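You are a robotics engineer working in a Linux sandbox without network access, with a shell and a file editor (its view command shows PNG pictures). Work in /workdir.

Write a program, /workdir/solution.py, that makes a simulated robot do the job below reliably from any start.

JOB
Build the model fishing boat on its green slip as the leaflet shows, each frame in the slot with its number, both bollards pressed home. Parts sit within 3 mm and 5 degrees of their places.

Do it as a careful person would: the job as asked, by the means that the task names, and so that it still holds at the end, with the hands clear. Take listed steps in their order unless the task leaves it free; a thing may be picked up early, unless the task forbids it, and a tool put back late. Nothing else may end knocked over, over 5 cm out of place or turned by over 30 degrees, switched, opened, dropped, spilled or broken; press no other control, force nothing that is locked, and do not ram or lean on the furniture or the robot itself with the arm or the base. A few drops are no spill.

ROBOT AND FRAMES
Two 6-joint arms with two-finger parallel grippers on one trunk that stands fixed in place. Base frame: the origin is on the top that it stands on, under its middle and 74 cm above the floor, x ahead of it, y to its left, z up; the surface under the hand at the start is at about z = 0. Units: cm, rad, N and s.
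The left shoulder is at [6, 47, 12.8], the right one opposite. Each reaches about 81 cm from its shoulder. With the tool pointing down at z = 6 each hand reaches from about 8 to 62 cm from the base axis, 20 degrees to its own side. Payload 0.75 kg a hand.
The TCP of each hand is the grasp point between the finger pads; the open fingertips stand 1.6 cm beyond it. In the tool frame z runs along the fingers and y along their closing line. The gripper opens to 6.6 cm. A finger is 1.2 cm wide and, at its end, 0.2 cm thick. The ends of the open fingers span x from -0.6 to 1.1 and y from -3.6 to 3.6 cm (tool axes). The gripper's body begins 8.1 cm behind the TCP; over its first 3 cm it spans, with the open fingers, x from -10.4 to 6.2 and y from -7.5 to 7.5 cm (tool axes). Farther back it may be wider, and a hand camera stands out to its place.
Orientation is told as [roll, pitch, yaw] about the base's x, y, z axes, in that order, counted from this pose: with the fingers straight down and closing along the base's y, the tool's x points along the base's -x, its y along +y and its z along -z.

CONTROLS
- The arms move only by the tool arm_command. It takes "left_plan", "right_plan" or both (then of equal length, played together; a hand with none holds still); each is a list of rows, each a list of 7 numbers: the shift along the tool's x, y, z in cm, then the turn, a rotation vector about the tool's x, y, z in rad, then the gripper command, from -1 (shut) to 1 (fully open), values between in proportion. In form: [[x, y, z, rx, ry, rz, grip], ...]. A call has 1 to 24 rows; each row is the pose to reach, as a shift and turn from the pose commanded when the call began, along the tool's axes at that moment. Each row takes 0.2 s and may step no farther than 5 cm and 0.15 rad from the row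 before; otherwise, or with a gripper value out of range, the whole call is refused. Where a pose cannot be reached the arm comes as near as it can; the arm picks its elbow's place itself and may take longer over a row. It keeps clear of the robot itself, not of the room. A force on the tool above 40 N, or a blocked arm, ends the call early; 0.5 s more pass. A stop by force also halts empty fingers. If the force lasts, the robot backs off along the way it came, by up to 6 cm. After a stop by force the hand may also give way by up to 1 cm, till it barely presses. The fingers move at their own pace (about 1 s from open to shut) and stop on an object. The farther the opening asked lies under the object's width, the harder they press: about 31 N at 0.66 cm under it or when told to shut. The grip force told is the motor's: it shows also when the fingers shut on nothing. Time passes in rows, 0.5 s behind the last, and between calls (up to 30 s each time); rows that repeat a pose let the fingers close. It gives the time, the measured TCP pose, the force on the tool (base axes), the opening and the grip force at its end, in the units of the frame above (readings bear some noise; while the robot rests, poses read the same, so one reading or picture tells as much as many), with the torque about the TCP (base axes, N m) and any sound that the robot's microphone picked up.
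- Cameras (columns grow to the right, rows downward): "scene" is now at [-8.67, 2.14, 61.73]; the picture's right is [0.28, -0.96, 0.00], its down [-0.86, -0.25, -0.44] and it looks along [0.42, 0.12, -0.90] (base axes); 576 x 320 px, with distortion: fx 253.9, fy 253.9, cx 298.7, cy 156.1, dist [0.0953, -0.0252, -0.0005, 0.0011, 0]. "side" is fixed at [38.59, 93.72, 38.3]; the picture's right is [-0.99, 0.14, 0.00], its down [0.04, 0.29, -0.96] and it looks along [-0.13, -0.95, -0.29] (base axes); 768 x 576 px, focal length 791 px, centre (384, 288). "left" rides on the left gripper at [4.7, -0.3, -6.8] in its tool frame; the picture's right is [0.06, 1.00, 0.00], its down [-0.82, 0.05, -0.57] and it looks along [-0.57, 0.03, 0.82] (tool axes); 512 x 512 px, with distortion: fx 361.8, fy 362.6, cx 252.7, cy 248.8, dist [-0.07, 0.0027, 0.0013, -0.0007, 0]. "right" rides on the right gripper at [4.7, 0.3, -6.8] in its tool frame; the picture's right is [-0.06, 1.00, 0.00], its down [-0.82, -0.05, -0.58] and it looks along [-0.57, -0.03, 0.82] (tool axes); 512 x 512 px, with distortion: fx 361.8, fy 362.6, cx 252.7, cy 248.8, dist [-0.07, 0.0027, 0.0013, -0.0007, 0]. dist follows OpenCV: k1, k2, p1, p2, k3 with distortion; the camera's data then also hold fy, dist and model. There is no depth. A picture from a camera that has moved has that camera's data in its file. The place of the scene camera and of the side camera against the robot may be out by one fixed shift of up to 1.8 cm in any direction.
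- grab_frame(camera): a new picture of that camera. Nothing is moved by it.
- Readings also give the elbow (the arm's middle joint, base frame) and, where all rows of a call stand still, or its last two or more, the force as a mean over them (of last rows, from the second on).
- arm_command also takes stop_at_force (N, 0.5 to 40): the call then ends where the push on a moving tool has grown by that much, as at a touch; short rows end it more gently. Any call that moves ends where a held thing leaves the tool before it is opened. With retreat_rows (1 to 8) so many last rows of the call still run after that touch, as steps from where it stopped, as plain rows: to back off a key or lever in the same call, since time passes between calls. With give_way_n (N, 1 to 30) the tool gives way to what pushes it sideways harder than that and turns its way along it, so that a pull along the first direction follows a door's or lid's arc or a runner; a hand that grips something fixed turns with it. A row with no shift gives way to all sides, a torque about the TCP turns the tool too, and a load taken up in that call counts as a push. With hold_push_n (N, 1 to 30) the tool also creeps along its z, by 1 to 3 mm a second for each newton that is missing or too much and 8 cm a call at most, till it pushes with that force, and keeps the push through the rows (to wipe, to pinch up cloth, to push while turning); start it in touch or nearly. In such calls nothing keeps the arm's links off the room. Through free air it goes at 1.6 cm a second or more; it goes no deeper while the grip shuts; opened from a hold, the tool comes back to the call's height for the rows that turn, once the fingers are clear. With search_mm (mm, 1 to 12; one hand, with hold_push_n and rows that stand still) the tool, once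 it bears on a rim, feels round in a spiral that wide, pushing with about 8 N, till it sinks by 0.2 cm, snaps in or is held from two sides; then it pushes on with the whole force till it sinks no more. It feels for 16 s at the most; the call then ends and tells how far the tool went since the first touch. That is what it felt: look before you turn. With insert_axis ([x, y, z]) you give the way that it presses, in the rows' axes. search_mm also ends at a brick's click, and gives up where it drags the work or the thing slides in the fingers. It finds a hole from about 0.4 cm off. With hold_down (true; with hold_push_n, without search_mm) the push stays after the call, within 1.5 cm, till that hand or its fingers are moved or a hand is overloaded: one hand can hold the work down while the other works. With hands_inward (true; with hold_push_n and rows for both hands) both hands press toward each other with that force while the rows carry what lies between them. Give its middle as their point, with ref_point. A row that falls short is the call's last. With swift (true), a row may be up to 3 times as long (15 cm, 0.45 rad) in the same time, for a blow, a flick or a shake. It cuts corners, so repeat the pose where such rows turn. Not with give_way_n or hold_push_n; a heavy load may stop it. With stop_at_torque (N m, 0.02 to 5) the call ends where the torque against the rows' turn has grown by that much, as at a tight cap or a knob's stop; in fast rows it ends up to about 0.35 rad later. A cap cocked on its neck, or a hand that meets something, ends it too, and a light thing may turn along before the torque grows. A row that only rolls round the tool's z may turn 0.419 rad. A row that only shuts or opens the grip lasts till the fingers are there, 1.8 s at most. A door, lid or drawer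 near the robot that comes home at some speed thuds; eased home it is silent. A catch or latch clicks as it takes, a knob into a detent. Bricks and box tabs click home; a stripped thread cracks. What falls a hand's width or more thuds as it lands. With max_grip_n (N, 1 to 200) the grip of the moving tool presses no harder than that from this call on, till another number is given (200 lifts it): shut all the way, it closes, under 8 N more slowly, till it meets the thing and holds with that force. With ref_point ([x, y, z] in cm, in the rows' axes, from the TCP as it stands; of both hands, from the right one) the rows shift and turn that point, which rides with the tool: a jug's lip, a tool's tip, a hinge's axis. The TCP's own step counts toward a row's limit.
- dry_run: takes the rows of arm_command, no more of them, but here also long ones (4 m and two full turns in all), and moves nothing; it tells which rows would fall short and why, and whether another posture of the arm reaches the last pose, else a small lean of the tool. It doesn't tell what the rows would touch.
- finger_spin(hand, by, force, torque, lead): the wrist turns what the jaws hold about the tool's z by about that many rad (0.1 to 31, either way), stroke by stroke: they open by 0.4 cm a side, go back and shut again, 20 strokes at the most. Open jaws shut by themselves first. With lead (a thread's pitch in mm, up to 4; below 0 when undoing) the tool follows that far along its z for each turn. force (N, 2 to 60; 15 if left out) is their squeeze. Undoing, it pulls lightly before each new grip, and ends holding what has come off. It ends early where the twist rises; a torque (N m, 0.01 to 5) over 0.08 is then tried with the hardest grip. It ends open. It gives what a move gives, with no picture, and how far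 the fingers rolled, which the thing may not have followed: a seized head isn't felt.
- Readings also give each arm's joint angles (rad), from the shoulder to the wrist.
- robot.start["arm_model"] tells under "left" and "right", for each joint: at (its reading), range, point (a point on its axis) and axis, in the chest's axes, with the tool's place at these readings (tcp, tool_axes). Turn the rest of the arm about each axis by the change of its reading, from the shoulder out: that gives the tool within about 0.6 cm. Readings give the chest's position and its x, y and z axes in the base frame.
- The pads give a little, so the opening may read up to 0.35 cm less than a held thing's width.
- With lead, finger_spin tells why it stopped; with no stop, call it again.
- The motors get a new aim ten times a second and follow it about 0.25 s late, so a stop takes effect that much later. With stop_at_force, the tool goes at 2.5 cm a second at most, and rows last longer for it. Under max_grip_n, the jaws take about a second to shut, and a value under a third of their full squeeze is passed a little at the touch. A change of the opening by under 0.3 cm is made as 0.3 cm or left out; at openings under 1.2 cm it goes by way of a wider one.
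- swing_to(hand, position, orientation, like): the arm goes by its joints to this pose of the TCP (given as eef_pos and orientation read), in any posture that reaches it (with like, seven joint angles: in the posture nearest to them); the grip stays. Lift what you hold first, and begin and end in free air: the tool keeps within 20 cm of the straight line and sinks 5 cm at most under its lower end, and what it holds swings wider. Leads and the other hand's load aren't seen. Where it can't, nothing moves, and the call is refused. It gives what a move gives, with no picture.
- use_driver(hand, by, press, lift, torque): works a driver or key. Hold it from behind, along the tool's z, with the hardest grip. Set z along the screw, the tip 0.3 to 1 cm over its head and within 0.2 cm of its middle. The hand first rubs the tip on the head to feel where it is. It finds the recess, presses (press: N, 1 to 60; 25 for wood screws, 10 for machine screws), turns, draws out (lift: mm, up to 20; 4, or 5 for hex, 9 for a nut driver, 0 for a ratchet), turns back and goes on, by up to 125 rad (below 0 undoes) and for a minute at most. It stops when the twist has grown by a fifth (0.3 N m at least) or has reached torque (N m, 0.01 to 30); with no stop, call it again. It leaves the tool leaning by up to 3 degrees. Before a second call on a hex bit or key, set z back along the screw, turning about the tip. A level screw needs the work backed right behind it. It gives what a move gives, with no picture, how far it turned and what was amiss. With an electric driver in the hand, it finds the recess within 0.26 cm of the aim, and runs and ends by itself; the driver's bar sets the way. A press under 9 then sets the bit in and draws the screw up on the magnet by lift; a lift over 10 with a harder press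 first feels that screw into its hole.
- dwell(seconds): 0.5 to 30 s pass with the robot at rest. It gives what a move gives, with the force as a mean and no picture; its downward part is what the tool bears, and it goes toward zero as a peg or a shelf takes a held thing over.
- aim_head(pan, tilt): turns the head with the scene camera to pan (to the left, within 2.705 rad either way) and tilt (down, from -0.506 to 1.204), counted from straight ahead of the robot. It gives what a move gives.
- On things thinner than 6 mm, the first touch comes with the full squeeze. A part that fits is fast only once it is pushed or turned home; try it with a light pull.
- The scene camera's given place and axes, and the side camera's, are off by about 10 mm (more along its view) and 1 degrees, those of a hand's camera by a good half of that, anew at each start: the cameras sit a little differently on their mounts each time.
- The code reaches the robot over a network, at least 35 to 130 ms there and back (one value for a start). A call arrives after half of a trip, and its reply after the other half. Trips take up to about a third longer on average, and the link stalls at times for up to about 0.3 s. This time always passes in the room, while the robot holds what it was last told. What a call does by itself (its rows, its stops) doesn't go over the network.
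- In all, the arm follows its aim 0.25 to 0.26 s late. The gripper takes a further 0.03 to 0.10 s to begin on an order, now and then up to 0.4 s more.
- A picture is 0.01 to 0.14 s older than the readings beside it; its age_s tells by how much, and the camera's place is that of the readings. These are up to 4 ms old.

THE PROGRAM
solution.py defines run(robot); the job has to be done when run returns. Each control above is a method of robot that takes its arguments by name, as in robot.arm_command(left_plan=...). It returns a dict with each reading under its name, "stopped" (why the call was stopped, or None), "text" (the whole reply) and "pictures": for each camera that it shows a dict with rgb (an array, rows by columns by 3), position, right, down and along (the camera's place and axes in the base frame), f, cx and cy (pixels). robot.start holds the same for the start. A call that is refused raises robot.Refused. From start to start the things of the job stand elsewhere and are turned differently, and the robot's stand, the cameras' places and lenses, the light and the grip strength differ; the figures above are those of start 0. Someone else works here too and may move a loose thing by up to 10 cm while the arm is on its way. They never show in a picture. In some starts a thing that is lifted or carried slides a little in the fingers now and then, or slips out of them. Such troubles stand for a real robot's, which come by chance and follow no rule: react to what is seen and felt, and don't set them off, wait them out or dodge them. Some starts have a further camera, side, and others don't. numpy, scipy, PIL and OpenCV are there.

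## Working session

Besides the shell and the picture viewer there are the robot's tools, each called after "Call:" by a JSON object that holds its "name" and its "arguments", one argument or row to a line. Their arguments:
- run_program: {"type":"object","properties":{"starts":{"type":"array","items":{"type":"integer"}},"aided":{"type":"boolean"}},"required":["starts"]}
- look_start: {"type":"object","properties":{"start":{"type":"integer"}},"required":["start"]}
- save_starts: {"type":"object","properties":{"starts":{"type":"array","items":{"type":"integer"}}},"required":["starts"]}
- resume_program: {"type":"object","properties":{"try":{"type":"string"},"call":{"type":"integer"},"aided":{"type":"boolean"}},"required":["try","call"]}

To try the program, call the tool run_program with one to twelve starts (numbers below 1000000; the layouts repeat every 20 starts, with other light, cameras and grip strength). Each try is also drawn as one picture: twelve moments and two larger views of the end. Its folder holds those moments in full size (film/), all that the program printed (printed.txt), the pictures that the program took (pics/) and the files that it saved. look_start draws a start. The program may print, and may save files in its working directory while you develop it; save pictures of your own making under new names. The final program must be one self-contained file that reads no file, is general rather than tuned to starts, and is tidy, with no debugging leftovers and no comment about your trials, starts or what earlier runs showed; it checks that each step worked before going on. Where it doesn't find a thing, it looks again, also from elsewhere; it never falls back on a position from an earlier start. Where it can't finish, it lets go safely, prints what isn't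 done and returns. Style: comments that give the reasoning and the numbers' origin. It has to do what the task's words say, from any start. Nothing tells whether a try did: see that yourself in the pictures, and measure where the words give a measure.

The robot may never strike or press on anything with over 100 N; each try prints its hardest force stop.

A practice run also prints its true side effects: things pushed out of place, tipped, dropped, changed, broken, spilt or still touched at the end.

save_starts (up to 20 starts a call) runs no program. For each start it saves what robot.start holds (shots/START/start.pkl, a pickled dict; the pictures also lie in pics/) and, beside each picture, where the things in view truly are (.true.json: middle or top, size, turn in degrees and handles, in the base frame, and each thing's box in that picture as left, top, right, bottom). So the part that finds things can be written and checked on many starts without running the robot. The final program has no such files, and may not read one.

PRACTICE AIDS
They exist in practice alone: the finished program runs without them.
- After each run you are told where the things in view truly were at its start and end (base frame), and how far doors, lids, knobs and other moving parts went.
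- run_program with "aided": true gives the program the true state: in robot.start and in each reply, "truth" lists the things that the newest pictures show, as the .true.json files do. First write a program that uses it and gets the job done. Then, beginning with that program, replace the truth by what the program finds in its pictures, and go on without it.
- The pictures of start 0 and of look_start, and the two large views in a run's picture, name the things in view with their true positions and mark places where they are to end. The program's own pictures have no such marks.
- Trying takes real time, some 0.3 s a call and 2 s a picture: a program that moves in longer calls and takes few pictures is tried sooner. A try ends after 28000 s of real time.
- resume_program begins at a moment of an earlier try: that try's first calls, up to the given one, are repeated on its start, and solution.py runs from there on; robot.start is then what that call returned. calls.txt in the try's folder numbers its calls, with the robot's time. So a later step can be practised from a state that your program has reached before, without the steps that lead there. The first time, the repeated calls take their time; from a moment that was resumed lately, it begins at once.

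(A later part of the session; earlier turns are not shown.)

```bash
cd /workdir && cat src/sight.py src/mesh.py
```

```text
import cv2
from mesh import *


THIRD = np.full(3, 1 / 3, np.float32)


class Picture:
    def __init__(self, data):
        self.rgb = data['rgb']
        self.soft = cv2.GaussianBlur(self.rgb.astype(np.float32), (0, 0), 0.7)
        self.logs = {}
        self.f = np.array([data['f'], data.get('fy', data['f'])])
        self.c = np.array([data['cx'], data['cy']])
        self.dist = np.array(data.get('dist', np.zeros(5)), float)
        self.size = np.array(self.rgb.shape[1::-1])
        self.told = pose(data['position'], Rot.from_matrix(
            np.column_stack([data['right'], data['down'], data['along']])).as_matrix())
        self.span = np.abs(self.rays(np.array([[0, 0], self.size]))[:, :2]).max(0)

    def project(self, Q):
        depth = Q[..., 2].clip(1e-3)
        x, y = Q[..., 0] / depth, Q[..., 1] / depth
        k1, k2, p1, p2, k3 = self.dist.tolist()
        r2 = (x * x + y * y).clip(max=3)
        s = 1 + r2 * (k1 + r2 * (k2 + r2 * k3))
        return np.stack([x * s + 2 * p1 * x * y + p2 * (r2 + 2 * x * x),
                         y * s + 2 * p2 * x * y + p1 * (r2 + 2 * y * y)], -1) * self.f + self.c

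    def blurred(self, scale):
        if scale not in self.logs:
            self.logs[scale] = np.log(cv2.GaussianBlur(self.soft, (0, 0), 0.45 * scale) + 12)
        return self.logs[scale]

    def rays(self, uv):
        flat = (np.asarray(uv, float).reshape(-1, 1, 2) - self.c) / self.f
        return np.insert(cv2.undistortPoints(flat, np.eye(3), self.dist)[:, 0], 2, 1, axis=1)


class View:
    """The meshes as one camera sees them."""

    def __init__(self, picture, camera, bodies):
        self.picture, self.camera = picture, camera
        to_camera = inv(camera)
        self.names, tris, paints, ups, owners, edges, ends, owner = [], [], [], [], [], [], [], []
        self.walls = np.array([[1, 0, picture.span[0]], [-1, 0, picture.span[0]],
                               [0, 1, picture.span[1]], [0, -1, picture.span[1]]])
        self.walls /= np.linalg.norm(self.walls, axis=1, keepdims=True)
        for name, mesh, T in bodies:
            C = to_camera @ T
            if (self.walls @ apply(C, mesh.centre)).min() < -mesh.radius:
                continue
            V = apply(C, mesh.V)
            front = ((mesh.N @ C[:3, :3].T) * V[mesh.F[:, 0]]).sum(1) < 0
            a, b = front[mesh.E[:, 2]], front[mesh.E[:, 3]]
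            E = mesh.E[(a != b) | (a & b & mesh.sharp), :2]
            tris.append(V[mesh.F[front]])
            paints.append(mesh.paint[front])
            ups.append(mesh.N[front] @ T[2, :3])
            owners.append(np.full(front.sum(), len(self.names)))
            edges.append(V[E])
            ends.append(E)
            owner.append(np.full(len(E), len(self.names)))
            self.names.append(name)
        tris = np.concatenate(tris)
        keep = (tris @ self.walls.T).max(1).min(1) > 0
        self.tris, self.paint, self.up, self.tri_owner = tris[keep], *(np.concatenate(x)[keep] for x in (paints, ups, owners))
        self.edges, self.ends, self.edge_owner = map(np.concatenate, (edges, ends, owner))
        a, b, c = self.tris.transpose(1, 0, 2)
        self.sides = np.stack([np.cross(b, a), np.cross(c, b), np.cross(a, c)], 1)
        self.volume = (self.sides[:, 0] * c).sum(1)
        flat = self.tris[..., :2] / self.tris[..., 2:].clip(1e-3)
        self.lo, self.hi = flat.min(1).astype(np.float32), flat.max(1).astype(np.float32)

    def cast(self, rays, shifts=(0,), margin=0.0):
        """Depth and face of the first hit of each ray, for each of a few small shifts of the rays."""
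        x, y = rays[:, :1].astype(np.float32), rays[:, 1:2].astype(np.float32)
        lo, hi = self.lo - np.float32(margin), self.hi + np.float32(margin)
        i, f = np.nonzero((x > lo[:, 0]) & (x < hi[:, 0]) & (y > lo[:, 1]) & (y < hi[:, 1]))
        out = []
        for shift in shifts:
            w = np.einsum('nij,nj->ni', self.sides[f], (rays + shift)[i])
            hit = w.min(1) >= 0
            z = self.volume[f[hit]] / w[hit].sum(1).clip(1e-12)
            order = np.argsort(-z)
            depth, face = np.full(len(rays), 1e3), np.full(len(rays), -1)
            depth[i[hit][order]], face[i[hit][order]] = z[order], f[hit][order]
            out.append((depth, face))
        return out

    def shade(self, face):
        return LOG_COLOUR[self.paint[face]] + np.log(0.5 + 0.5 * self.up[face].clip(-0.4, 1))[:, None]

    def sample_of(self, owners, gap):
        """At most some 300 samples of these bodies."""
        S = self.sample(4, gap, owners)
        return pick(S, slice(None, None, len(S['P']) // 300 + 1))

    def sample(self, spacing, gap=2.0, owners=None):
        """Points on the visible edges, with what the model expects on either side."""
        pic = self.picture
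        A, B = self.edges[:, 0], self.edges[:, 1]
        da, db = A @ self.walls.T - 0.02, B @ self.walls.T - 0.02
        cut = da / np.where(da == db, 1, da - db)
        t0, t1 = np.where(da < 0, cut, 0).max(1), np.where(db < 0, cut, 1).min(1)
        wanted = True if owners is None else np.isin(self.edge_owner, owners)
        e = np.flatnonzero(wanted & (t1 > t0) & ~((da < 0) & (db < 0)).any(1))
        A, B, t0, t1 = A[e], B[e], t0[e], t1[e]
        P0, P1 = A + (B - A) * t0[:, None], A + (B - A) * t1[:, None]
        length = np.linalg.norm(P0[:, :2] / P0[:, 2:] - P1[:, :2] / P1[:, 2:], axis=1) * pic.f[0]
        count = np.diff(np.round(np.r_[0, np.cumsum(length / spacing)])).astype(int)
        k = np.repeat(np.arange(len(e)), count)
        s = (np.arange(len(k)) - (np.cumsum(count) - count)[k] + 0.5) / count[k]
        s = s * P0[k, 2] / (s * P0[k, 2] + (1 - s) * P1[k, 2])
        t = t0[k] + (t1 - t0)[k] * s
        along = (B - A)[k]
        Q = A[k] + along * t[:, None]
        uv = pic.project(Q)
        ok = (uv > 4).all(1) & (uv < pic.size - 5).all(1) & (Q[:, 2] > 1.5)
        k, t, along, Q, uv = k[ok], t[ok], along[ok], Q[ok], uv[ok]
        motion = np.stack([pic.project(Q + 1e-3 * axis) - uv for axis in np.eye(3)], 2) * 1e3
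        normal = np.einsum('nij,nj->ni', motion, along)[:, ::-1] * (1, -1)
        normal /= np.linalg.norm(normal, axis=1, keepdims=True).clip(1e-9)
        step = np.insert(normal * gap / pic.f, 2, 0, axis=1)
        (depth, _), (z0, f0), (z1, f1) = self.cast(Q / Q[:, 2:], (0, -step, step), 1.25 * gap / pic.f[0])
        owner = self.edge_owner[e[k]]
        hidden = (depth < Q[:, 2] - 0.04)
        for z, f in ((z0, f0), (z1, f1)):
            hidden |= (z < Q[:, 2] - 0.6) & (self.tri_owner[f] != owner)
        unknown = (f0 < 0) | (f1 < 0) | (self.paint[f0] == PAINT['unknown']) | (self.paint[f1] == PAINT['unknown'])
        expect = np.where(unknown[:, None], 0, self.shade(f1) - self.shade(f0))
        blank = ~unknown & (np.abs(expect).max(1) < 0.03) & (np.abs(z1 - z0) < 0.4) & (np.abs(self.up[f0]) > 0.9)
        # Between two dark things, gloss decides which looks lighter.
        dark = np.r_[np.isin(self.paint, (PAINT['robot'], PAINT['black'])), False]
        blank |= dark[f0] & dark[f1]
        ok = ~hidden & ~blank
        pull = np.einsum('nij,ni->nj', motion, normal) @ self.camera[:3, :3].T
        P = apply(self.camera, Q)
        return dict(uv=uv[ok], normal=normal[ok], expect=expect[ok], owner=owner[ok], P=P[ok], unknown=unknown[ok],
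                    twist=np.hstack([pull, np.cross(P, pull)])[ok], ends=self.ends[e[k]][ok], t=t[ok])


def likeness(step, expect, unknown):
    """How well a step in log colour across an edge agrees with the step that the model expects."""
    light, want_light = step @ THIRD, expect @ THIRD
    tint, want_tint = step - light[..., None], expect - want_light[..., None]
    tinted = np.linalg.norm(want_tint, axis=-1)
    by_tint = np.einsum('...c,...c', tint, 2.0 * want_tint / tinted.clip(0.2)[..., None])
    by_tint = np.where(unknown, np.sqrt(np.einsum('...c,...c', tint, tint)), by_tint)
    trust = ((np.abs(want_light) - 0.1) / 0.4).clip(0, 1)
    by_light = np.maximum(light * (np.sign(want_light) * (0.7 + 0.3 * trust)), np.abs(light) * (0.7 * (1 - trust)))
    return (by_tint + by_light * (1 - 0.6 * (tinted / 0.4).clip(0, 1))).clip(0)


def agreement(picture, camera, S, twists, scale):
    """Share of the sampled edges that the picture shows, for each of many motions of the samples."""
    centre = S['P'].mean(0)
    turn = Rot.from_rotvec(twists[:, 3:]).as_matrix()
    shift = centre + twists[:, :3] + np.cross(twists[:, 3:], centre) - camera[:3, 3]
    Q = (S['P'] - centre) @ (turn.transpose(0, 2, 1) @ camera[:3, :3]) + (shift @ camera[:3, :3])[:, None]
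    uv = picture.project(Q.astype(np.float32)).astype(np.float32)
    across = (S['normal'] * scale).astype(np.float32)
    a, b = (cv2.remap(picture.blurred(scale), uv + k * across, None, cv2.INTER_LINEAR, borderMode=cv2.BORDER_REPLICATE)
            for k in (-1, 1))
    expect = S['expect'].astype(np.float32)
    s = likeness(b - a, expect, S['unknown'])
    full = 0.1 + 0.3 * np.linalg.norm(expect, axis=1)
    return (s / (s + full)) @ full / full.sum()


def search(picture, camera, samples, spread, rng, count=600):
    """The motion spread @ u (u about standard normal) that lays the samples best on the picture's edges.

    samples(scale) gives the edge samples for a blur of that many pixels; the blur shrinks with the swarm."""
    S = samples(2)
    pixels = np.linalg.svd(S['twist'] @ spread / np.sqrt(len(S['P'])), full_matrices=False)
    size, ways = pixels[1], pixels[2]
    swarm = rng.standard_normal((2 * count, len(size))) * 1.3
    swarm[0] = 0
    for scale in (8, 6, 4, 3, 2, 1.5):
        if scale > max(size[0], 2):
            continue
        S = samples(scale)
        score = agreement(picture, camera, S, swarm @ ways @ spread.T, scale) - 0.002 * (swarm ** 2).sum(1)
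        best = swarm[np.argsort(-score)[:count // 20]]
        swarm = np.repeat(best, 20, axis=0)
        jitter = rng.standard_normal(swarm.shape) * np.minimum(0.4 * scale / size.clip(1e-6), 0.5)
        jitter[::20] = 0
        swarm += jitter
    return best[0] @ ways, score.max()


def pick(S, keep):
    return {key: value[keep] for key, value in S.items()}


def edge_profiles(picture, S, reach):
    """How much the picture looks like each sample's edge at each offset along its normal."""
    d = np.arange(-reach - 2, reach + 3, dtype=np.float32)
    n = S['normal'].astype(np.float32)
    line = S['uv'].astype(np.float32)[:, None] + n[:, None] * d[:, None]
    side = (n[:, ::-1] * np.float32((1.5, -1.5)))[:, None]
    I = sum(cv2.remap(picture.soft, line + k * side, None, cv2.INTER_LINEAR, borderMode=cv2.BORDER_REPLICATE)
            for k in (-1, 0, 1)) / 3
    level = (I[:, 4:] + I[:, :-4]) / 2 + 12
    G = (I[:, 3:-1] - I[:, 1:-3]) / level
    strength = likeness(G, S['expect'][:, None], S['unknown'][:, None])
    raw = strength * level.mean(2)
    mid, before, after = raw[:, 1:-1], raw[:, :-2], raw[:, 2:]
    peak = (mid > before) & (mid >= after)
    where = d[3:-3] + 0.5 * (before - after) / np.minimum(before + after - 2 * mid, -1e-6) * peak
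    s = strength[:, 1:-1]
    return where, np.where(peak, s * s / (s * s + 0.08 ** 2), 0)


def match(where, score, offset, width):
    """The likeliest edge near each predicted offset, and its weight."""
    fit = score * np.exp(-0.5 * ((where - offset[:, None]) / np.reshape(width, (-1, 1))) ** 2)
    k = fit.argmax(1)
    rows = np.arange(len(k))
    best = fit[rows, k]
    return where[rows, k], best * best / (fit.sum(1) + 1e-6)
from functools import lru_cache
import numpy as np
from kin import *

COLOURS = dict(table=(148, 116, 80), board=(200, 170, 125), ply=(225, 182, 118), deck=(250, 225, 168),
               redwood=(200, 108, 72), slip=(128, 148, 120), block=(245, 195, 135), walnut=(110, 76, 56),
               white=(248, 235, 213), glass=(56, 56, 54), roof=(209, 76, 63), hatch=(88, 125, 96),
               ochre=(205, 146, 46), black=(62, 59, 55), spar=(190, 135, 80), robot=(30, 27, 25), unknown=(0, 0, 0),
               **{'dot 1': (135, 65, 140), 'dot 2': (55, 105, 175), 'dot 3': (65, 140, 60), 'dot 4': (225, 190, 40),
                  'dot 5': (235, 120, 30), 'dot 6': (200, 45, 30)})
PAINT = {name: i for i, name in enumerate(COLOURS)}
LOG_COLOUR = np.log(np.array(list(COLOURS.values()), float) + 12)


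def ears(poly):
    left = list(range(len(poly)))
    turn = lambda a, b, c: (b[0] - a[0]) * (c[1] - a[1]) - (b[1] - a[1]) * (c[0] - a[0])
    sense = np.sign(sum(turn(poly[0], poly[i], poly[i + 1]) for i in range(1, len(poly) - 1)))
    out = []
    while len(left) > 3:
        best = None
        for k in range(len(left)):
            tri = [left[k - 1], left[k], left[(k + 1) % len(left)]]
            a, b, c = poly[tri]
            if sense * turn(a, b, c) <= 1e-7:
                continue
            rest = poly[[i for i in left if i not in tri]].T
            inside = np.min([sense * turn(a, b, rest), sense * turn(b, c, rest), sense * turn(c, a, rest)], 0) > -1e-7
            size = np.linalg.norm(a - c)
            if not inside.any() and (best is None or size < best[0]):
                best = size, k, tri
        if best is None:
            break
        out.append(best[2])
        del left[best[1]]
    return out + [left[:3]]


class Mesh:
    def __init__(self):
        self.V, self.F, self.paint, self.sure = np.zeros((0, 3)), [], [], []

    def loft(self, loops, paint, tube=False, sure=True):
        loops = np.array(loops, float)
        m, n = loops.shape[:2]
        paints = [paint] * m if isinstance(paint, str) else paint
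        F, P = [], []
        for k in range(m if tube else m - 1):
            a, b = k * n, (k + 1) % m * n
            for i in range(n):
                j = (i + 1) % n
                F += [(a + i, a + j, b + j), (a + i, b + j, b + i)]
                P += [paints[k]] * 2
        for k in () if tube else (0, m - 1):
            flat = np.delete(loops[k], np.argmin(np.ptp(loops[k], axis=0)), axis=1)
            for t in ears(flat) if k == 0 or m > 1 else []:
                F.append(tuple(k * n + i for i in (t[::-1] if k == 0 else t)))
                P.append(paints[max(k - 1, 0)])
        V, F = loops.reshape(-1, 3), np.array(F)
        if np.linalg.det(V[F]).sum() < 0:
            F = F[:, ::-1]
        self.F += list(F + len(self.V))
        self.V = np.vstack([self.V, V])
        self.paint += [PAINT[p] for p in P]
        self.sure += [sure] * len(F)
        return self

    def prism(self, outline, axis, lo, hi, paint, **kw):
        return self.loft([np.insert(np.array(outline, float), axis, h, axis=1) for h in (lo, hi)], paint, **kw)

    def box(self, x, y, dx, dy, lo, hi, paint, **kw):
        return self.prism(rect(dx, dy) + (x, y), 2, lo, hi, paint, **kw)

    def stack(self, x, y, levels, paint, **kw):
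        return self.loft([np.insert(o + (x, y), 2, z, axis=1) for o, z in levels], paint, **kw)

    def lead_in(self, x, y, dx, dy, z, paint):
        """The taper under a box that guides it into its seat."""
        return self.stack(x, y, [(rect(dx - 0.3, dy - 0.3), z - 0.2), (rect(dx, dy), z)], paint)

    def turned(self, x, y, profile, paint, **kw):
        return self.stack(x, y, [(circle(r), z) for r, z in profile], paint, **kw)

    def socket(self, x, y, outer, inner, lo, hi, paint):
        inside = 'black' if np.ptp(inner[:, 0]) < 1 and len(inner) > 4 else paint          # a narrow bore is dark
        return self.stack(x, y, [(outer, lo), (outer, hi), (inner, hi), (inner, lo)], [paint, paint, inside, paint], tube=True)

    def done(self):
        self.F, self.paint, self.sure = np.array(self.F), np.array(self.paint), np.array(self.sure)
        a, b, c = self.V[self.F].transpose(1, 0, 2)
        N = np.cross(b - a, c - a)
        self.N = N / np.linalg.norm(N, axis=1, keepdims=True).clip(1e-9)
        beside = {}
        for f, tri in enumerate(self.F.tolist()):
            for k in range(3):
                beside.setdefault(tuple(sorted((tri[k], tri[k - 1]))), []).append(f)
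        E = np.array([list(e) + f for e, f in beside.items() if len(f) == 2 and self.sure[f[0]]], int).reshape(-1, 4)
        flat = (self.N[E[:, 2]] * self.N[E[:, 3]]).sum(1)
        repainted = self.paint[E[:, 2]] != self.paint[E[:, 3]]
        keep = (flat < 0.9999) | repainted
        self.E, self.sharp = E[keep], ((flat < 0.6) | repainted)[keep]
        self.centre = (self.V.min(0) + self.V.max(0)) / 2
        self.radius = np.linalg.norm(self.V - self.centre, axis=1).max()
        return self


@lru_cache(maxsize=None)
def cloud(mesh, spacing):
    """Points about this far apart all over a mesh."""
    rows = []
    for corners in mesh.V[mesh.F]:
        k = np.linalg.norm(corners - np.roll(corners, 1, 0), axis=1).argmax()
        a, b, c = corners[k - 1], corners[k], corners[k - 2]
        base = np.linalg.norm(b - a)
        for t in np.linspace(0, 1, int(np.linalg.norm(np.cross(b - a, c - a)) / base / spacing) + 2):
            s = np.linspace(0, 1, int(base * (1 - t) / spacing) + 2)[:, None]
            rows.append((a + (b - a) * s) * (1 - t) + c * t)
    P = np.concatenate(rows)
    return P[np.unique(np.round(P / spacing), axis=0, return_index=True)[1]]


SIDES = 16


def circle(r):
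    a = np.arange(SIDES) * 2 * np.pi / SIDES
    return np.column_stack([np.cos(a), np.sin(a)]) * r * 1.01


def square(half):
    c = circle(1)
    return c / np.abs(c).max(1, keepdims=True) * half


def rect(dx, dy):
    return np.array([(1, 1), (-1, 1), (-1, -1), (1, -1)]) * (dx / 2, dy / 2)


def mirrored(half):
    return list(half) + [(-a, b) for a, b in half[::-1]]
```

```bash
cd /workdir && cat runs/022_start5/solution.py; cat runs/023_start5/solution.py; cut -c1-190 runs/022_start5/printed.txt | grep -v inch | head -50; cat g1.py | head -30
```

```text
import sys; sys.path.insert(0,'/workdir/src')
from dev import *
def run(robot):
  try:
    s=Dev.restore(robot,'/workdir/runs/020_start5/ck_above.pkl'); b=s.belief; s.k=0; name=s.tag='bollard 1'; hand='right'; eye='left'; arm=s.arms[hand]; rng=np.random.default_rng(0)
    turn=s.best_seat(hand,name)
    tool=lambda h: s.seat(name)@turn@pose((0,0,h))@inv(b.value[name])
    def off(h): print('   at',h,'off',fmt(difference(s.seat(name),b.pose(name)@inv(turn))),'grip',fmt(difference(G0,inv(b.value[name]))),arm.reply[hand+'_contact_force'])
    G0=inv(b.value[name]); tip=lambda: apply(b.value[name],np.zeros((1,3))); goal=lambda h,d=(0,0): apply(s.seat(name),np.array([[*d,h]]))
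    way=b.solve(hand,np.array([tool(2.3),tool(0),tool(0)@BACK]))
    later=b.copy(); later.loosen(name,.05,.01)
    s.travel(eye,s.viewpoint(eye,apply(b.pose(name),(0,0,-.8)),lambda seen:s.sway(name,seen),later,(11,18),(5,30),partner=way)); s.look(eye)
    for k in range(8):
        d=rng.normal(0,.1,2); arm.slide(tool(2.6),.3,False); arm.slide(pose((*d,0))@tool(1.8),.3); arm.align(tip(),goal(1.8,d),.04); off(('aligned',(d*10).round(1))); s.look(eye); off('seen')
        arm.lower(b.middle(name),.7); off('lowered')
    arm.slide(tool(2),.3,False); arm.slide(tool(1.05),.3)
    for k in range(3):
        arm.align(tip(),goal(1.0),.04); s.look(eye); s.look(hand); off('aligned')
        if np.linalg.norm((apply(b.pose(name),(0,0,0))-goal(0))[0,:2])<.05: break
    s.save('rim')
    for k in range(8):
        arm.lower(b.middle(name),.2); b.loosen(name,.02,.01,b.tool(hand)@pose(TIP)); s.look(eye); off(k)
        if k==4: s.save('half')
  finally: print(' '*3200)
import sys; sys.path.insert(0,'/workdir/src')
from dev import *
def run(robot):
  try:
    s=Dev.restore(robot,'/workdir/runs/022_start5/ck_half.pkl'); b=s.belief; s.k=0; name=s.tag='bollard 1'; hand='right'; eye='left'; arm=s.arms[hand]
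    def off(h): print('   at',h,'off',(apply(inv(s.seat(name)),b.middle(name))*10-MESHES[name].centre*10).round(1),np.round(s.misfit(name),2),'tip',(apply(inv(s.seat(name))@b.tool(hand),TIP)*10).round(1),'deck',fmt(difference(D0,b.pose('deck'))),arm.reply[hand+'_contact_force'])
    D0=b.pose('deck')
    s.release(hand,name,'deck'); s.look(eye); s.look(hand); off('released')
    way=b.solve(hand,np.array([b.tool(hand)]))
    R=np.array([axes(-EZ,rot(EZ*a)@EX) for a in AROUND]); top=lambda R,h: s.seat(name)@pose(EZ*(2.19+h)-R@TIP,R)
    c=ease(b,s.room(hand,[name],[]),np.array([top(r,0) for r in R]),np.zeros(24),EZ*3); R=R[c.argmin()]; print(c.round(1))
    s.rest(eye); arm.jaws(0); s.travel(hand,b.solve(hand,top(R,2.5))); s.look(hand)
    way=b.solve(hand,np.array([top(R,2.5),top(R,0)]))
    later=b.copy(); later.loosen(name,.05,.01)
    s.travel(eye,s.viewpoint(eye,b.middle(name),lambda seen:np.linalg.norm(seen.doubt(name,'deck')[:3]),later,(11,18),(5,25),partner=way)); s.look(eye); off('ready')
    arm.slide(top(R,.6),.3); arm.align(TIP[None],apply(s.seat(name),[(0,0,2.19+.5)]),.05); s.look(eye); off('above'); s.save('press')
    for k in range(14):
        arm.lower(b.middle(name),.3); b.loosen(name,(.005,.005,.05),.005); b.loosen('keel',.02,.003); s.look(eye); off(k); print('      ',[l for l in arm.reply['text'].split('\n') if 'ound' in l or 'click' in l])
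        if arm.reply[hand+'_contact_force'][2]>27: break
    print(arm.reply['text'])
    arm.slide(top(R,2.5),.5,False); b.loosen('keel',.02,.003); s.look(eye); off('up')
  finally: print(' '*3200)
  [0 l bollard 1] jump 0.6 frame 1:0.11/38 frame 2:0.36/25 bollard 1:0.80/15
   at ('aligned', array([ 0.1, -0.1])) off [-0.1 -0.  18.5] mm [0.4 0.3 0. ] deg grip [ 0. -0.  0.] mm [-0.1 -0.   0. ] deg [0.6, -1.0, 2.8]
  [1 l bollard 1] jump 0.5 frame 1:0.07/42 frame 2:0.48/23 bollard 1:0.79/14
   at seen off [ 0.1 -0.4 18.3] mm [ 0.3  0.2 -0. ] deg grip [-0. -0.  0.] mm [-0.1 -0.1  0.1] deg [0.6, -1.0, 2.8]
   at lowered off [ 0.2 -1.1 10.9] mm [-1.   0.  -0.3] deg grip [-0. -0.  0.] mm [-0.1 -0.1  0.1] deg [0.5, -2.0, 2.0]
   at ('aligned', array([0.6, 0.1])) off [ 0.6  0.2 18.7] mm [-0.2 -0.2  0.3] deg grip [-0. -0.  0.] mm [-0.1 -0.1  0.1] deg [1.1, -0.1, -1.1]
  [2 l bollard 1] jump 0.1 bollard 1:1.00/14
   at seen off [ 0.7  0.  18.4] mm [-0.2 -0.2  0.5] deg grip [-0.  -0.1  0.1] mm [-0.3 -0.1  0.2] deg [1.1, -0.1, -1.1]
   at lowered off [ 0.5 -0.9 10.5] mm [-1.7 -0.1  0.2] deg grip [-0.  -0.1  0.1] mm [-0.3 -0.1  0.2] deg [-0.8, -3.8, 1.2]
   at ('aligned', array([-0.5,  0.4])) off [-0.7  0.1 17.4] mm [-0.   0.2 -0.1] deg grip [-0.  -0.1  0.1] mm [-0.3 -0.1  0.2] deg [0.5, 2.4, -4.1]
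  [3 l bollard 1] jump 0.1 bollard 1:0.64/14
   at seen off [ 0.4  0.5 17.6] mm [-0. -0.  0.] deg grip [-0.  -0.1  0.1] mm [-0.3 -0.2  0.2] deg [0.5, 2.4, -4.1]
   at lowered off [ 0.2  1.3 12.5] mm [-0.9 -0.   0.2] deg grip [-0.  -0.1  0.1] mm [-0.3 -0.2  0.2] deg [0.8, -2.5, 1.4]
   at ('aligned', array([1.3, 0.9])) off [ 1.3  0.7 17.9] mm [-0.1 -0.5 -0.4] deg grip [-0.  -0.1  0.1] mm [-0.3 -0.2  0.2] deg [-0.3, 1.3, -0.9]
  [4 l bollard 1] jump 0.2 bollard 1:0.92/13
   at seen off [ 1.2  0.8 17.7] mm [-0.1 -0.5 -0.3] deg grip [-0.  -0.1  0.1] mm [-0.4 -0.2  0.3] deg [-0.3, 1.3, -0.9]
   at lowered off [ 1.4  1.  10.8] mm [-1.2 -0.7 -0.3] deg grip [-0.  -0.1  0.1] mm [-0.4 -0.2  0.3] deg [0.7, -2.8, 1.7]
   at ('aligned', array([-0.7, -1.3])) off [-0.5 -1.6 18.3] mm [ 0.8  0.3 -0.4] deg grip [-0.  -0.1  0.1] mm [-0.4 -0.2  0.3] deg [0.8, 1.0, -0.6]
  [5 l bollard 1] jump 0.1 bollard 1:0.92/12
   at seen off [-0.5 -1.6 18.2] mm [ 0.8  0.2 -0.3] deg grip [-0.  -0.1  0.1] mm [-0.5 -0.3  0.3] deg [0.8, 1.0, -0.6]
   at lowered off [-0.4 -1.1 12.4] mm [ 0.1  0.1 -0.4] deg grip [-0.  -0.1  0.1] mm [-0.5 -0.3  0.3] deg [0.4, -2.8, 2.8]
   at ('aligned', array([-0.6,  0. ])) off [-0.8  0.1 17.3] mm [-0.1  0.2 -0.2] deg grip [-0.  -0.1  0.1] mm [-0.5 -0.3  0.3] deg [0.0, 1.2, 3.4]
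  [6 l bollard 1] jump 0.2 bollard 1:0.75/16
   at seen off [-0.8  0.2 17.2] mm [-0.1  0.2 -0.1] deg grip [-0.  -0.1  0.1] mm [-0.5 -0.3  0.4] deg [0.0, 1.2, 3.4]
   at lowered off [-0.3 -0.1 10.9] mm [-1.1 -0.1 -0. ] deg grip [-0.  -0.1  0.1] mm [-0.5 -0.3  0.4] deg [-0.2, -1.5, 1.8]
   at ('aligned', array([-2.3, -0.2])) off [-2.2 -0.3 17.2] mm [ 0.  -0.2 -0.2] deg grip [-0.  -0.1  0.1] mm [-0.5 -0.3  0.4] deg [0.7, 0.4, 3.5]
  [7 l bollard 1] jump 0.2 bollard 1:0.86/14
   at seen off [-2.1 -0.5 16.8] mm [-0.1 -0.3 -0.1] deg grip [-0.  -0.2  0.1] mm [-0.6 -0.4  0.4] deg [0.7, 0.4, 3.5]
   at lowered off [-2.8 -0.3  9.5] mm [-1.2  0.1  0.1] deg grip [-0.  -0.2  0.1] mm [-0.6 -0.4  0.4] deg [0.8, -2.3, 1.3]
   at ('aligned', array([-1.2, -0.7])) off [-1.2 -0.4 17.3] mm [-0.2  0.3  0.1] deg grip [-0.  -0.2  0.1] mm [-0.6 -0.4  0.4] deg [0.8, 4.4, -0.4]
  [8 l bollard 1] jump 0.0 bollard 1:0.85/13
   at seen off [-1.2 -0.7 16.9] mm [-0.3  0.3  0.2] deg grip [-0.  -0.2  0.2] mm [-0.7 -0.4  0.5] deg [0.8, 4.4, -0.4]
   at lowered off [-0.5 -1.2 10.9] mm [-1.5  0.   0.1] deg grip [-0.  -0.2  0.2] mm [-0.7 -0.4  0.5] deg [-0.2, -0.6, 1.9]
  [9 l bollard 1] jump 0.1 bollard 1:0.83/12
  [10 r bollard 1] jump 0.5 bollard 1:0.90/29
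   at aligned off [-0.7  0.1 10.3] mm [ 0.1 -0.1  0.4] deg grip [-0.1 -0.3  0.1] mm [-1.  -0.2  0.5] deg [-0.6, 1.6, 4.6]
  [11 l bollard 1] jump 0.2 bollard 1:0.64/14
  [12 r bollard 1] jump 1.3 bollard 1:0.93/27
   at aligned off [ 0.6  0.8 11.3] mm [-0.9 -0.6  1.3] deg grip [-0.1 -0.3  0.1] mm [-1.1 -0.2  0.6] deg [1.4, -2.2, -0.6]
  [13 l bollard 1] jump 0.2 bollard 1:0.64/14
  [14 r bollard 1] jump 0.3 bollard 1:0.83/29
   at aligned off [-0.2 -0.1 10. ] mm [-0.6  0.   1.2] deg grip [-0.2 -0.3  0.1] mm [-1.3 -0.   0.7] deg [-0.7, 1.0, -0.9]
CHECKPOINT rim call 787
  [15 l bollard 1] jump 0.2 bollard 1:0.82/11
   at 0 off [-0.5 -0.7  9.2] mm [-0.6  0.2  1.1] deg grip [-0.1 -0.3  0.1] mm [-1.4 -0.   0.7] deg [-0.4, -0.3, 1.2]
  [16 l bollard 1] jump 0.1 bollard 1:0.75/12
   at 1 off [-0.7  0.1  6.4] mm [-0.7  0.4  1.2] deg grip [-0.2 -0.3  0.1] mm [-1.5  0.   0.7] deg [-0.6, -0.1, 2.2]
  [17 l bollard 1] jump 0.2 bollard 1:1.00/9
   at 2 off [-0.3 -0.2  2.9] mm [-1.3  0.3  1.3] deg grip [-0.1 -0.3  0.1] mm [-1.5 -0.   0.8] deg [0.2, -0.8, 2.2]
  [18 l bollard 1] jump 0.0 bollard 1:0.90/10
import os; os.environ['OMP_NUM_THREADS']='1'; os.environ['OPENBLAS_NUM_THREADS']='1'
from mock import *
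import job
def world(k,upto):
    m=Mock(k); s=Dev(m); b=s.belief
    things=json.load(open(f'/workdir/shots/{k}/pics/000_scene.true.json'))['things']; c=[t for t in things if t['name']=='tall mast'][0]['centre']; org=np.array([c[0]-2,c[1]+22.5,0])
    b.value['stand']=pose(-org)
    for h in HANDS: s.arms[h].swing(REST)
    for n,T in racked().items(): b.place(n,T,.01,.001)
    s.seek([n for n in JOINTS if n not in b.holder],0,0)
    for n in JOINTS:
        if n==upto: break
        b.place(n,s.seat(n),.01,.001)
    return s,b,org
if __name__=='__main__':
  os.chdir('/tmp/m'); done=set()
  for k in range(20):
    s,b,org=world(k,'bollard 1')
    if tuple(org.round()) in done: continue
    done.add(tuple(org.round())); print(k,org.round())
    for n in ('bollard 1','bollard 2'):
        G,w,e=grasps(n); kinds=np.unique(twins(n)); tilt=np.degrees(np.arctan2(G[kinds,2,0],-G[kinds,2,2])).round()
        for h in HANDS:
            c=s.seat_costs(h,n,G[kinds],w[kinds]).min(0)
            print('  ',n,h[0],' '.join('%d:%.1f'%(t,c[tilt==t].min()) for t in np.unique(tilt) if np.isfinite(c[tilt==t].min())))
```

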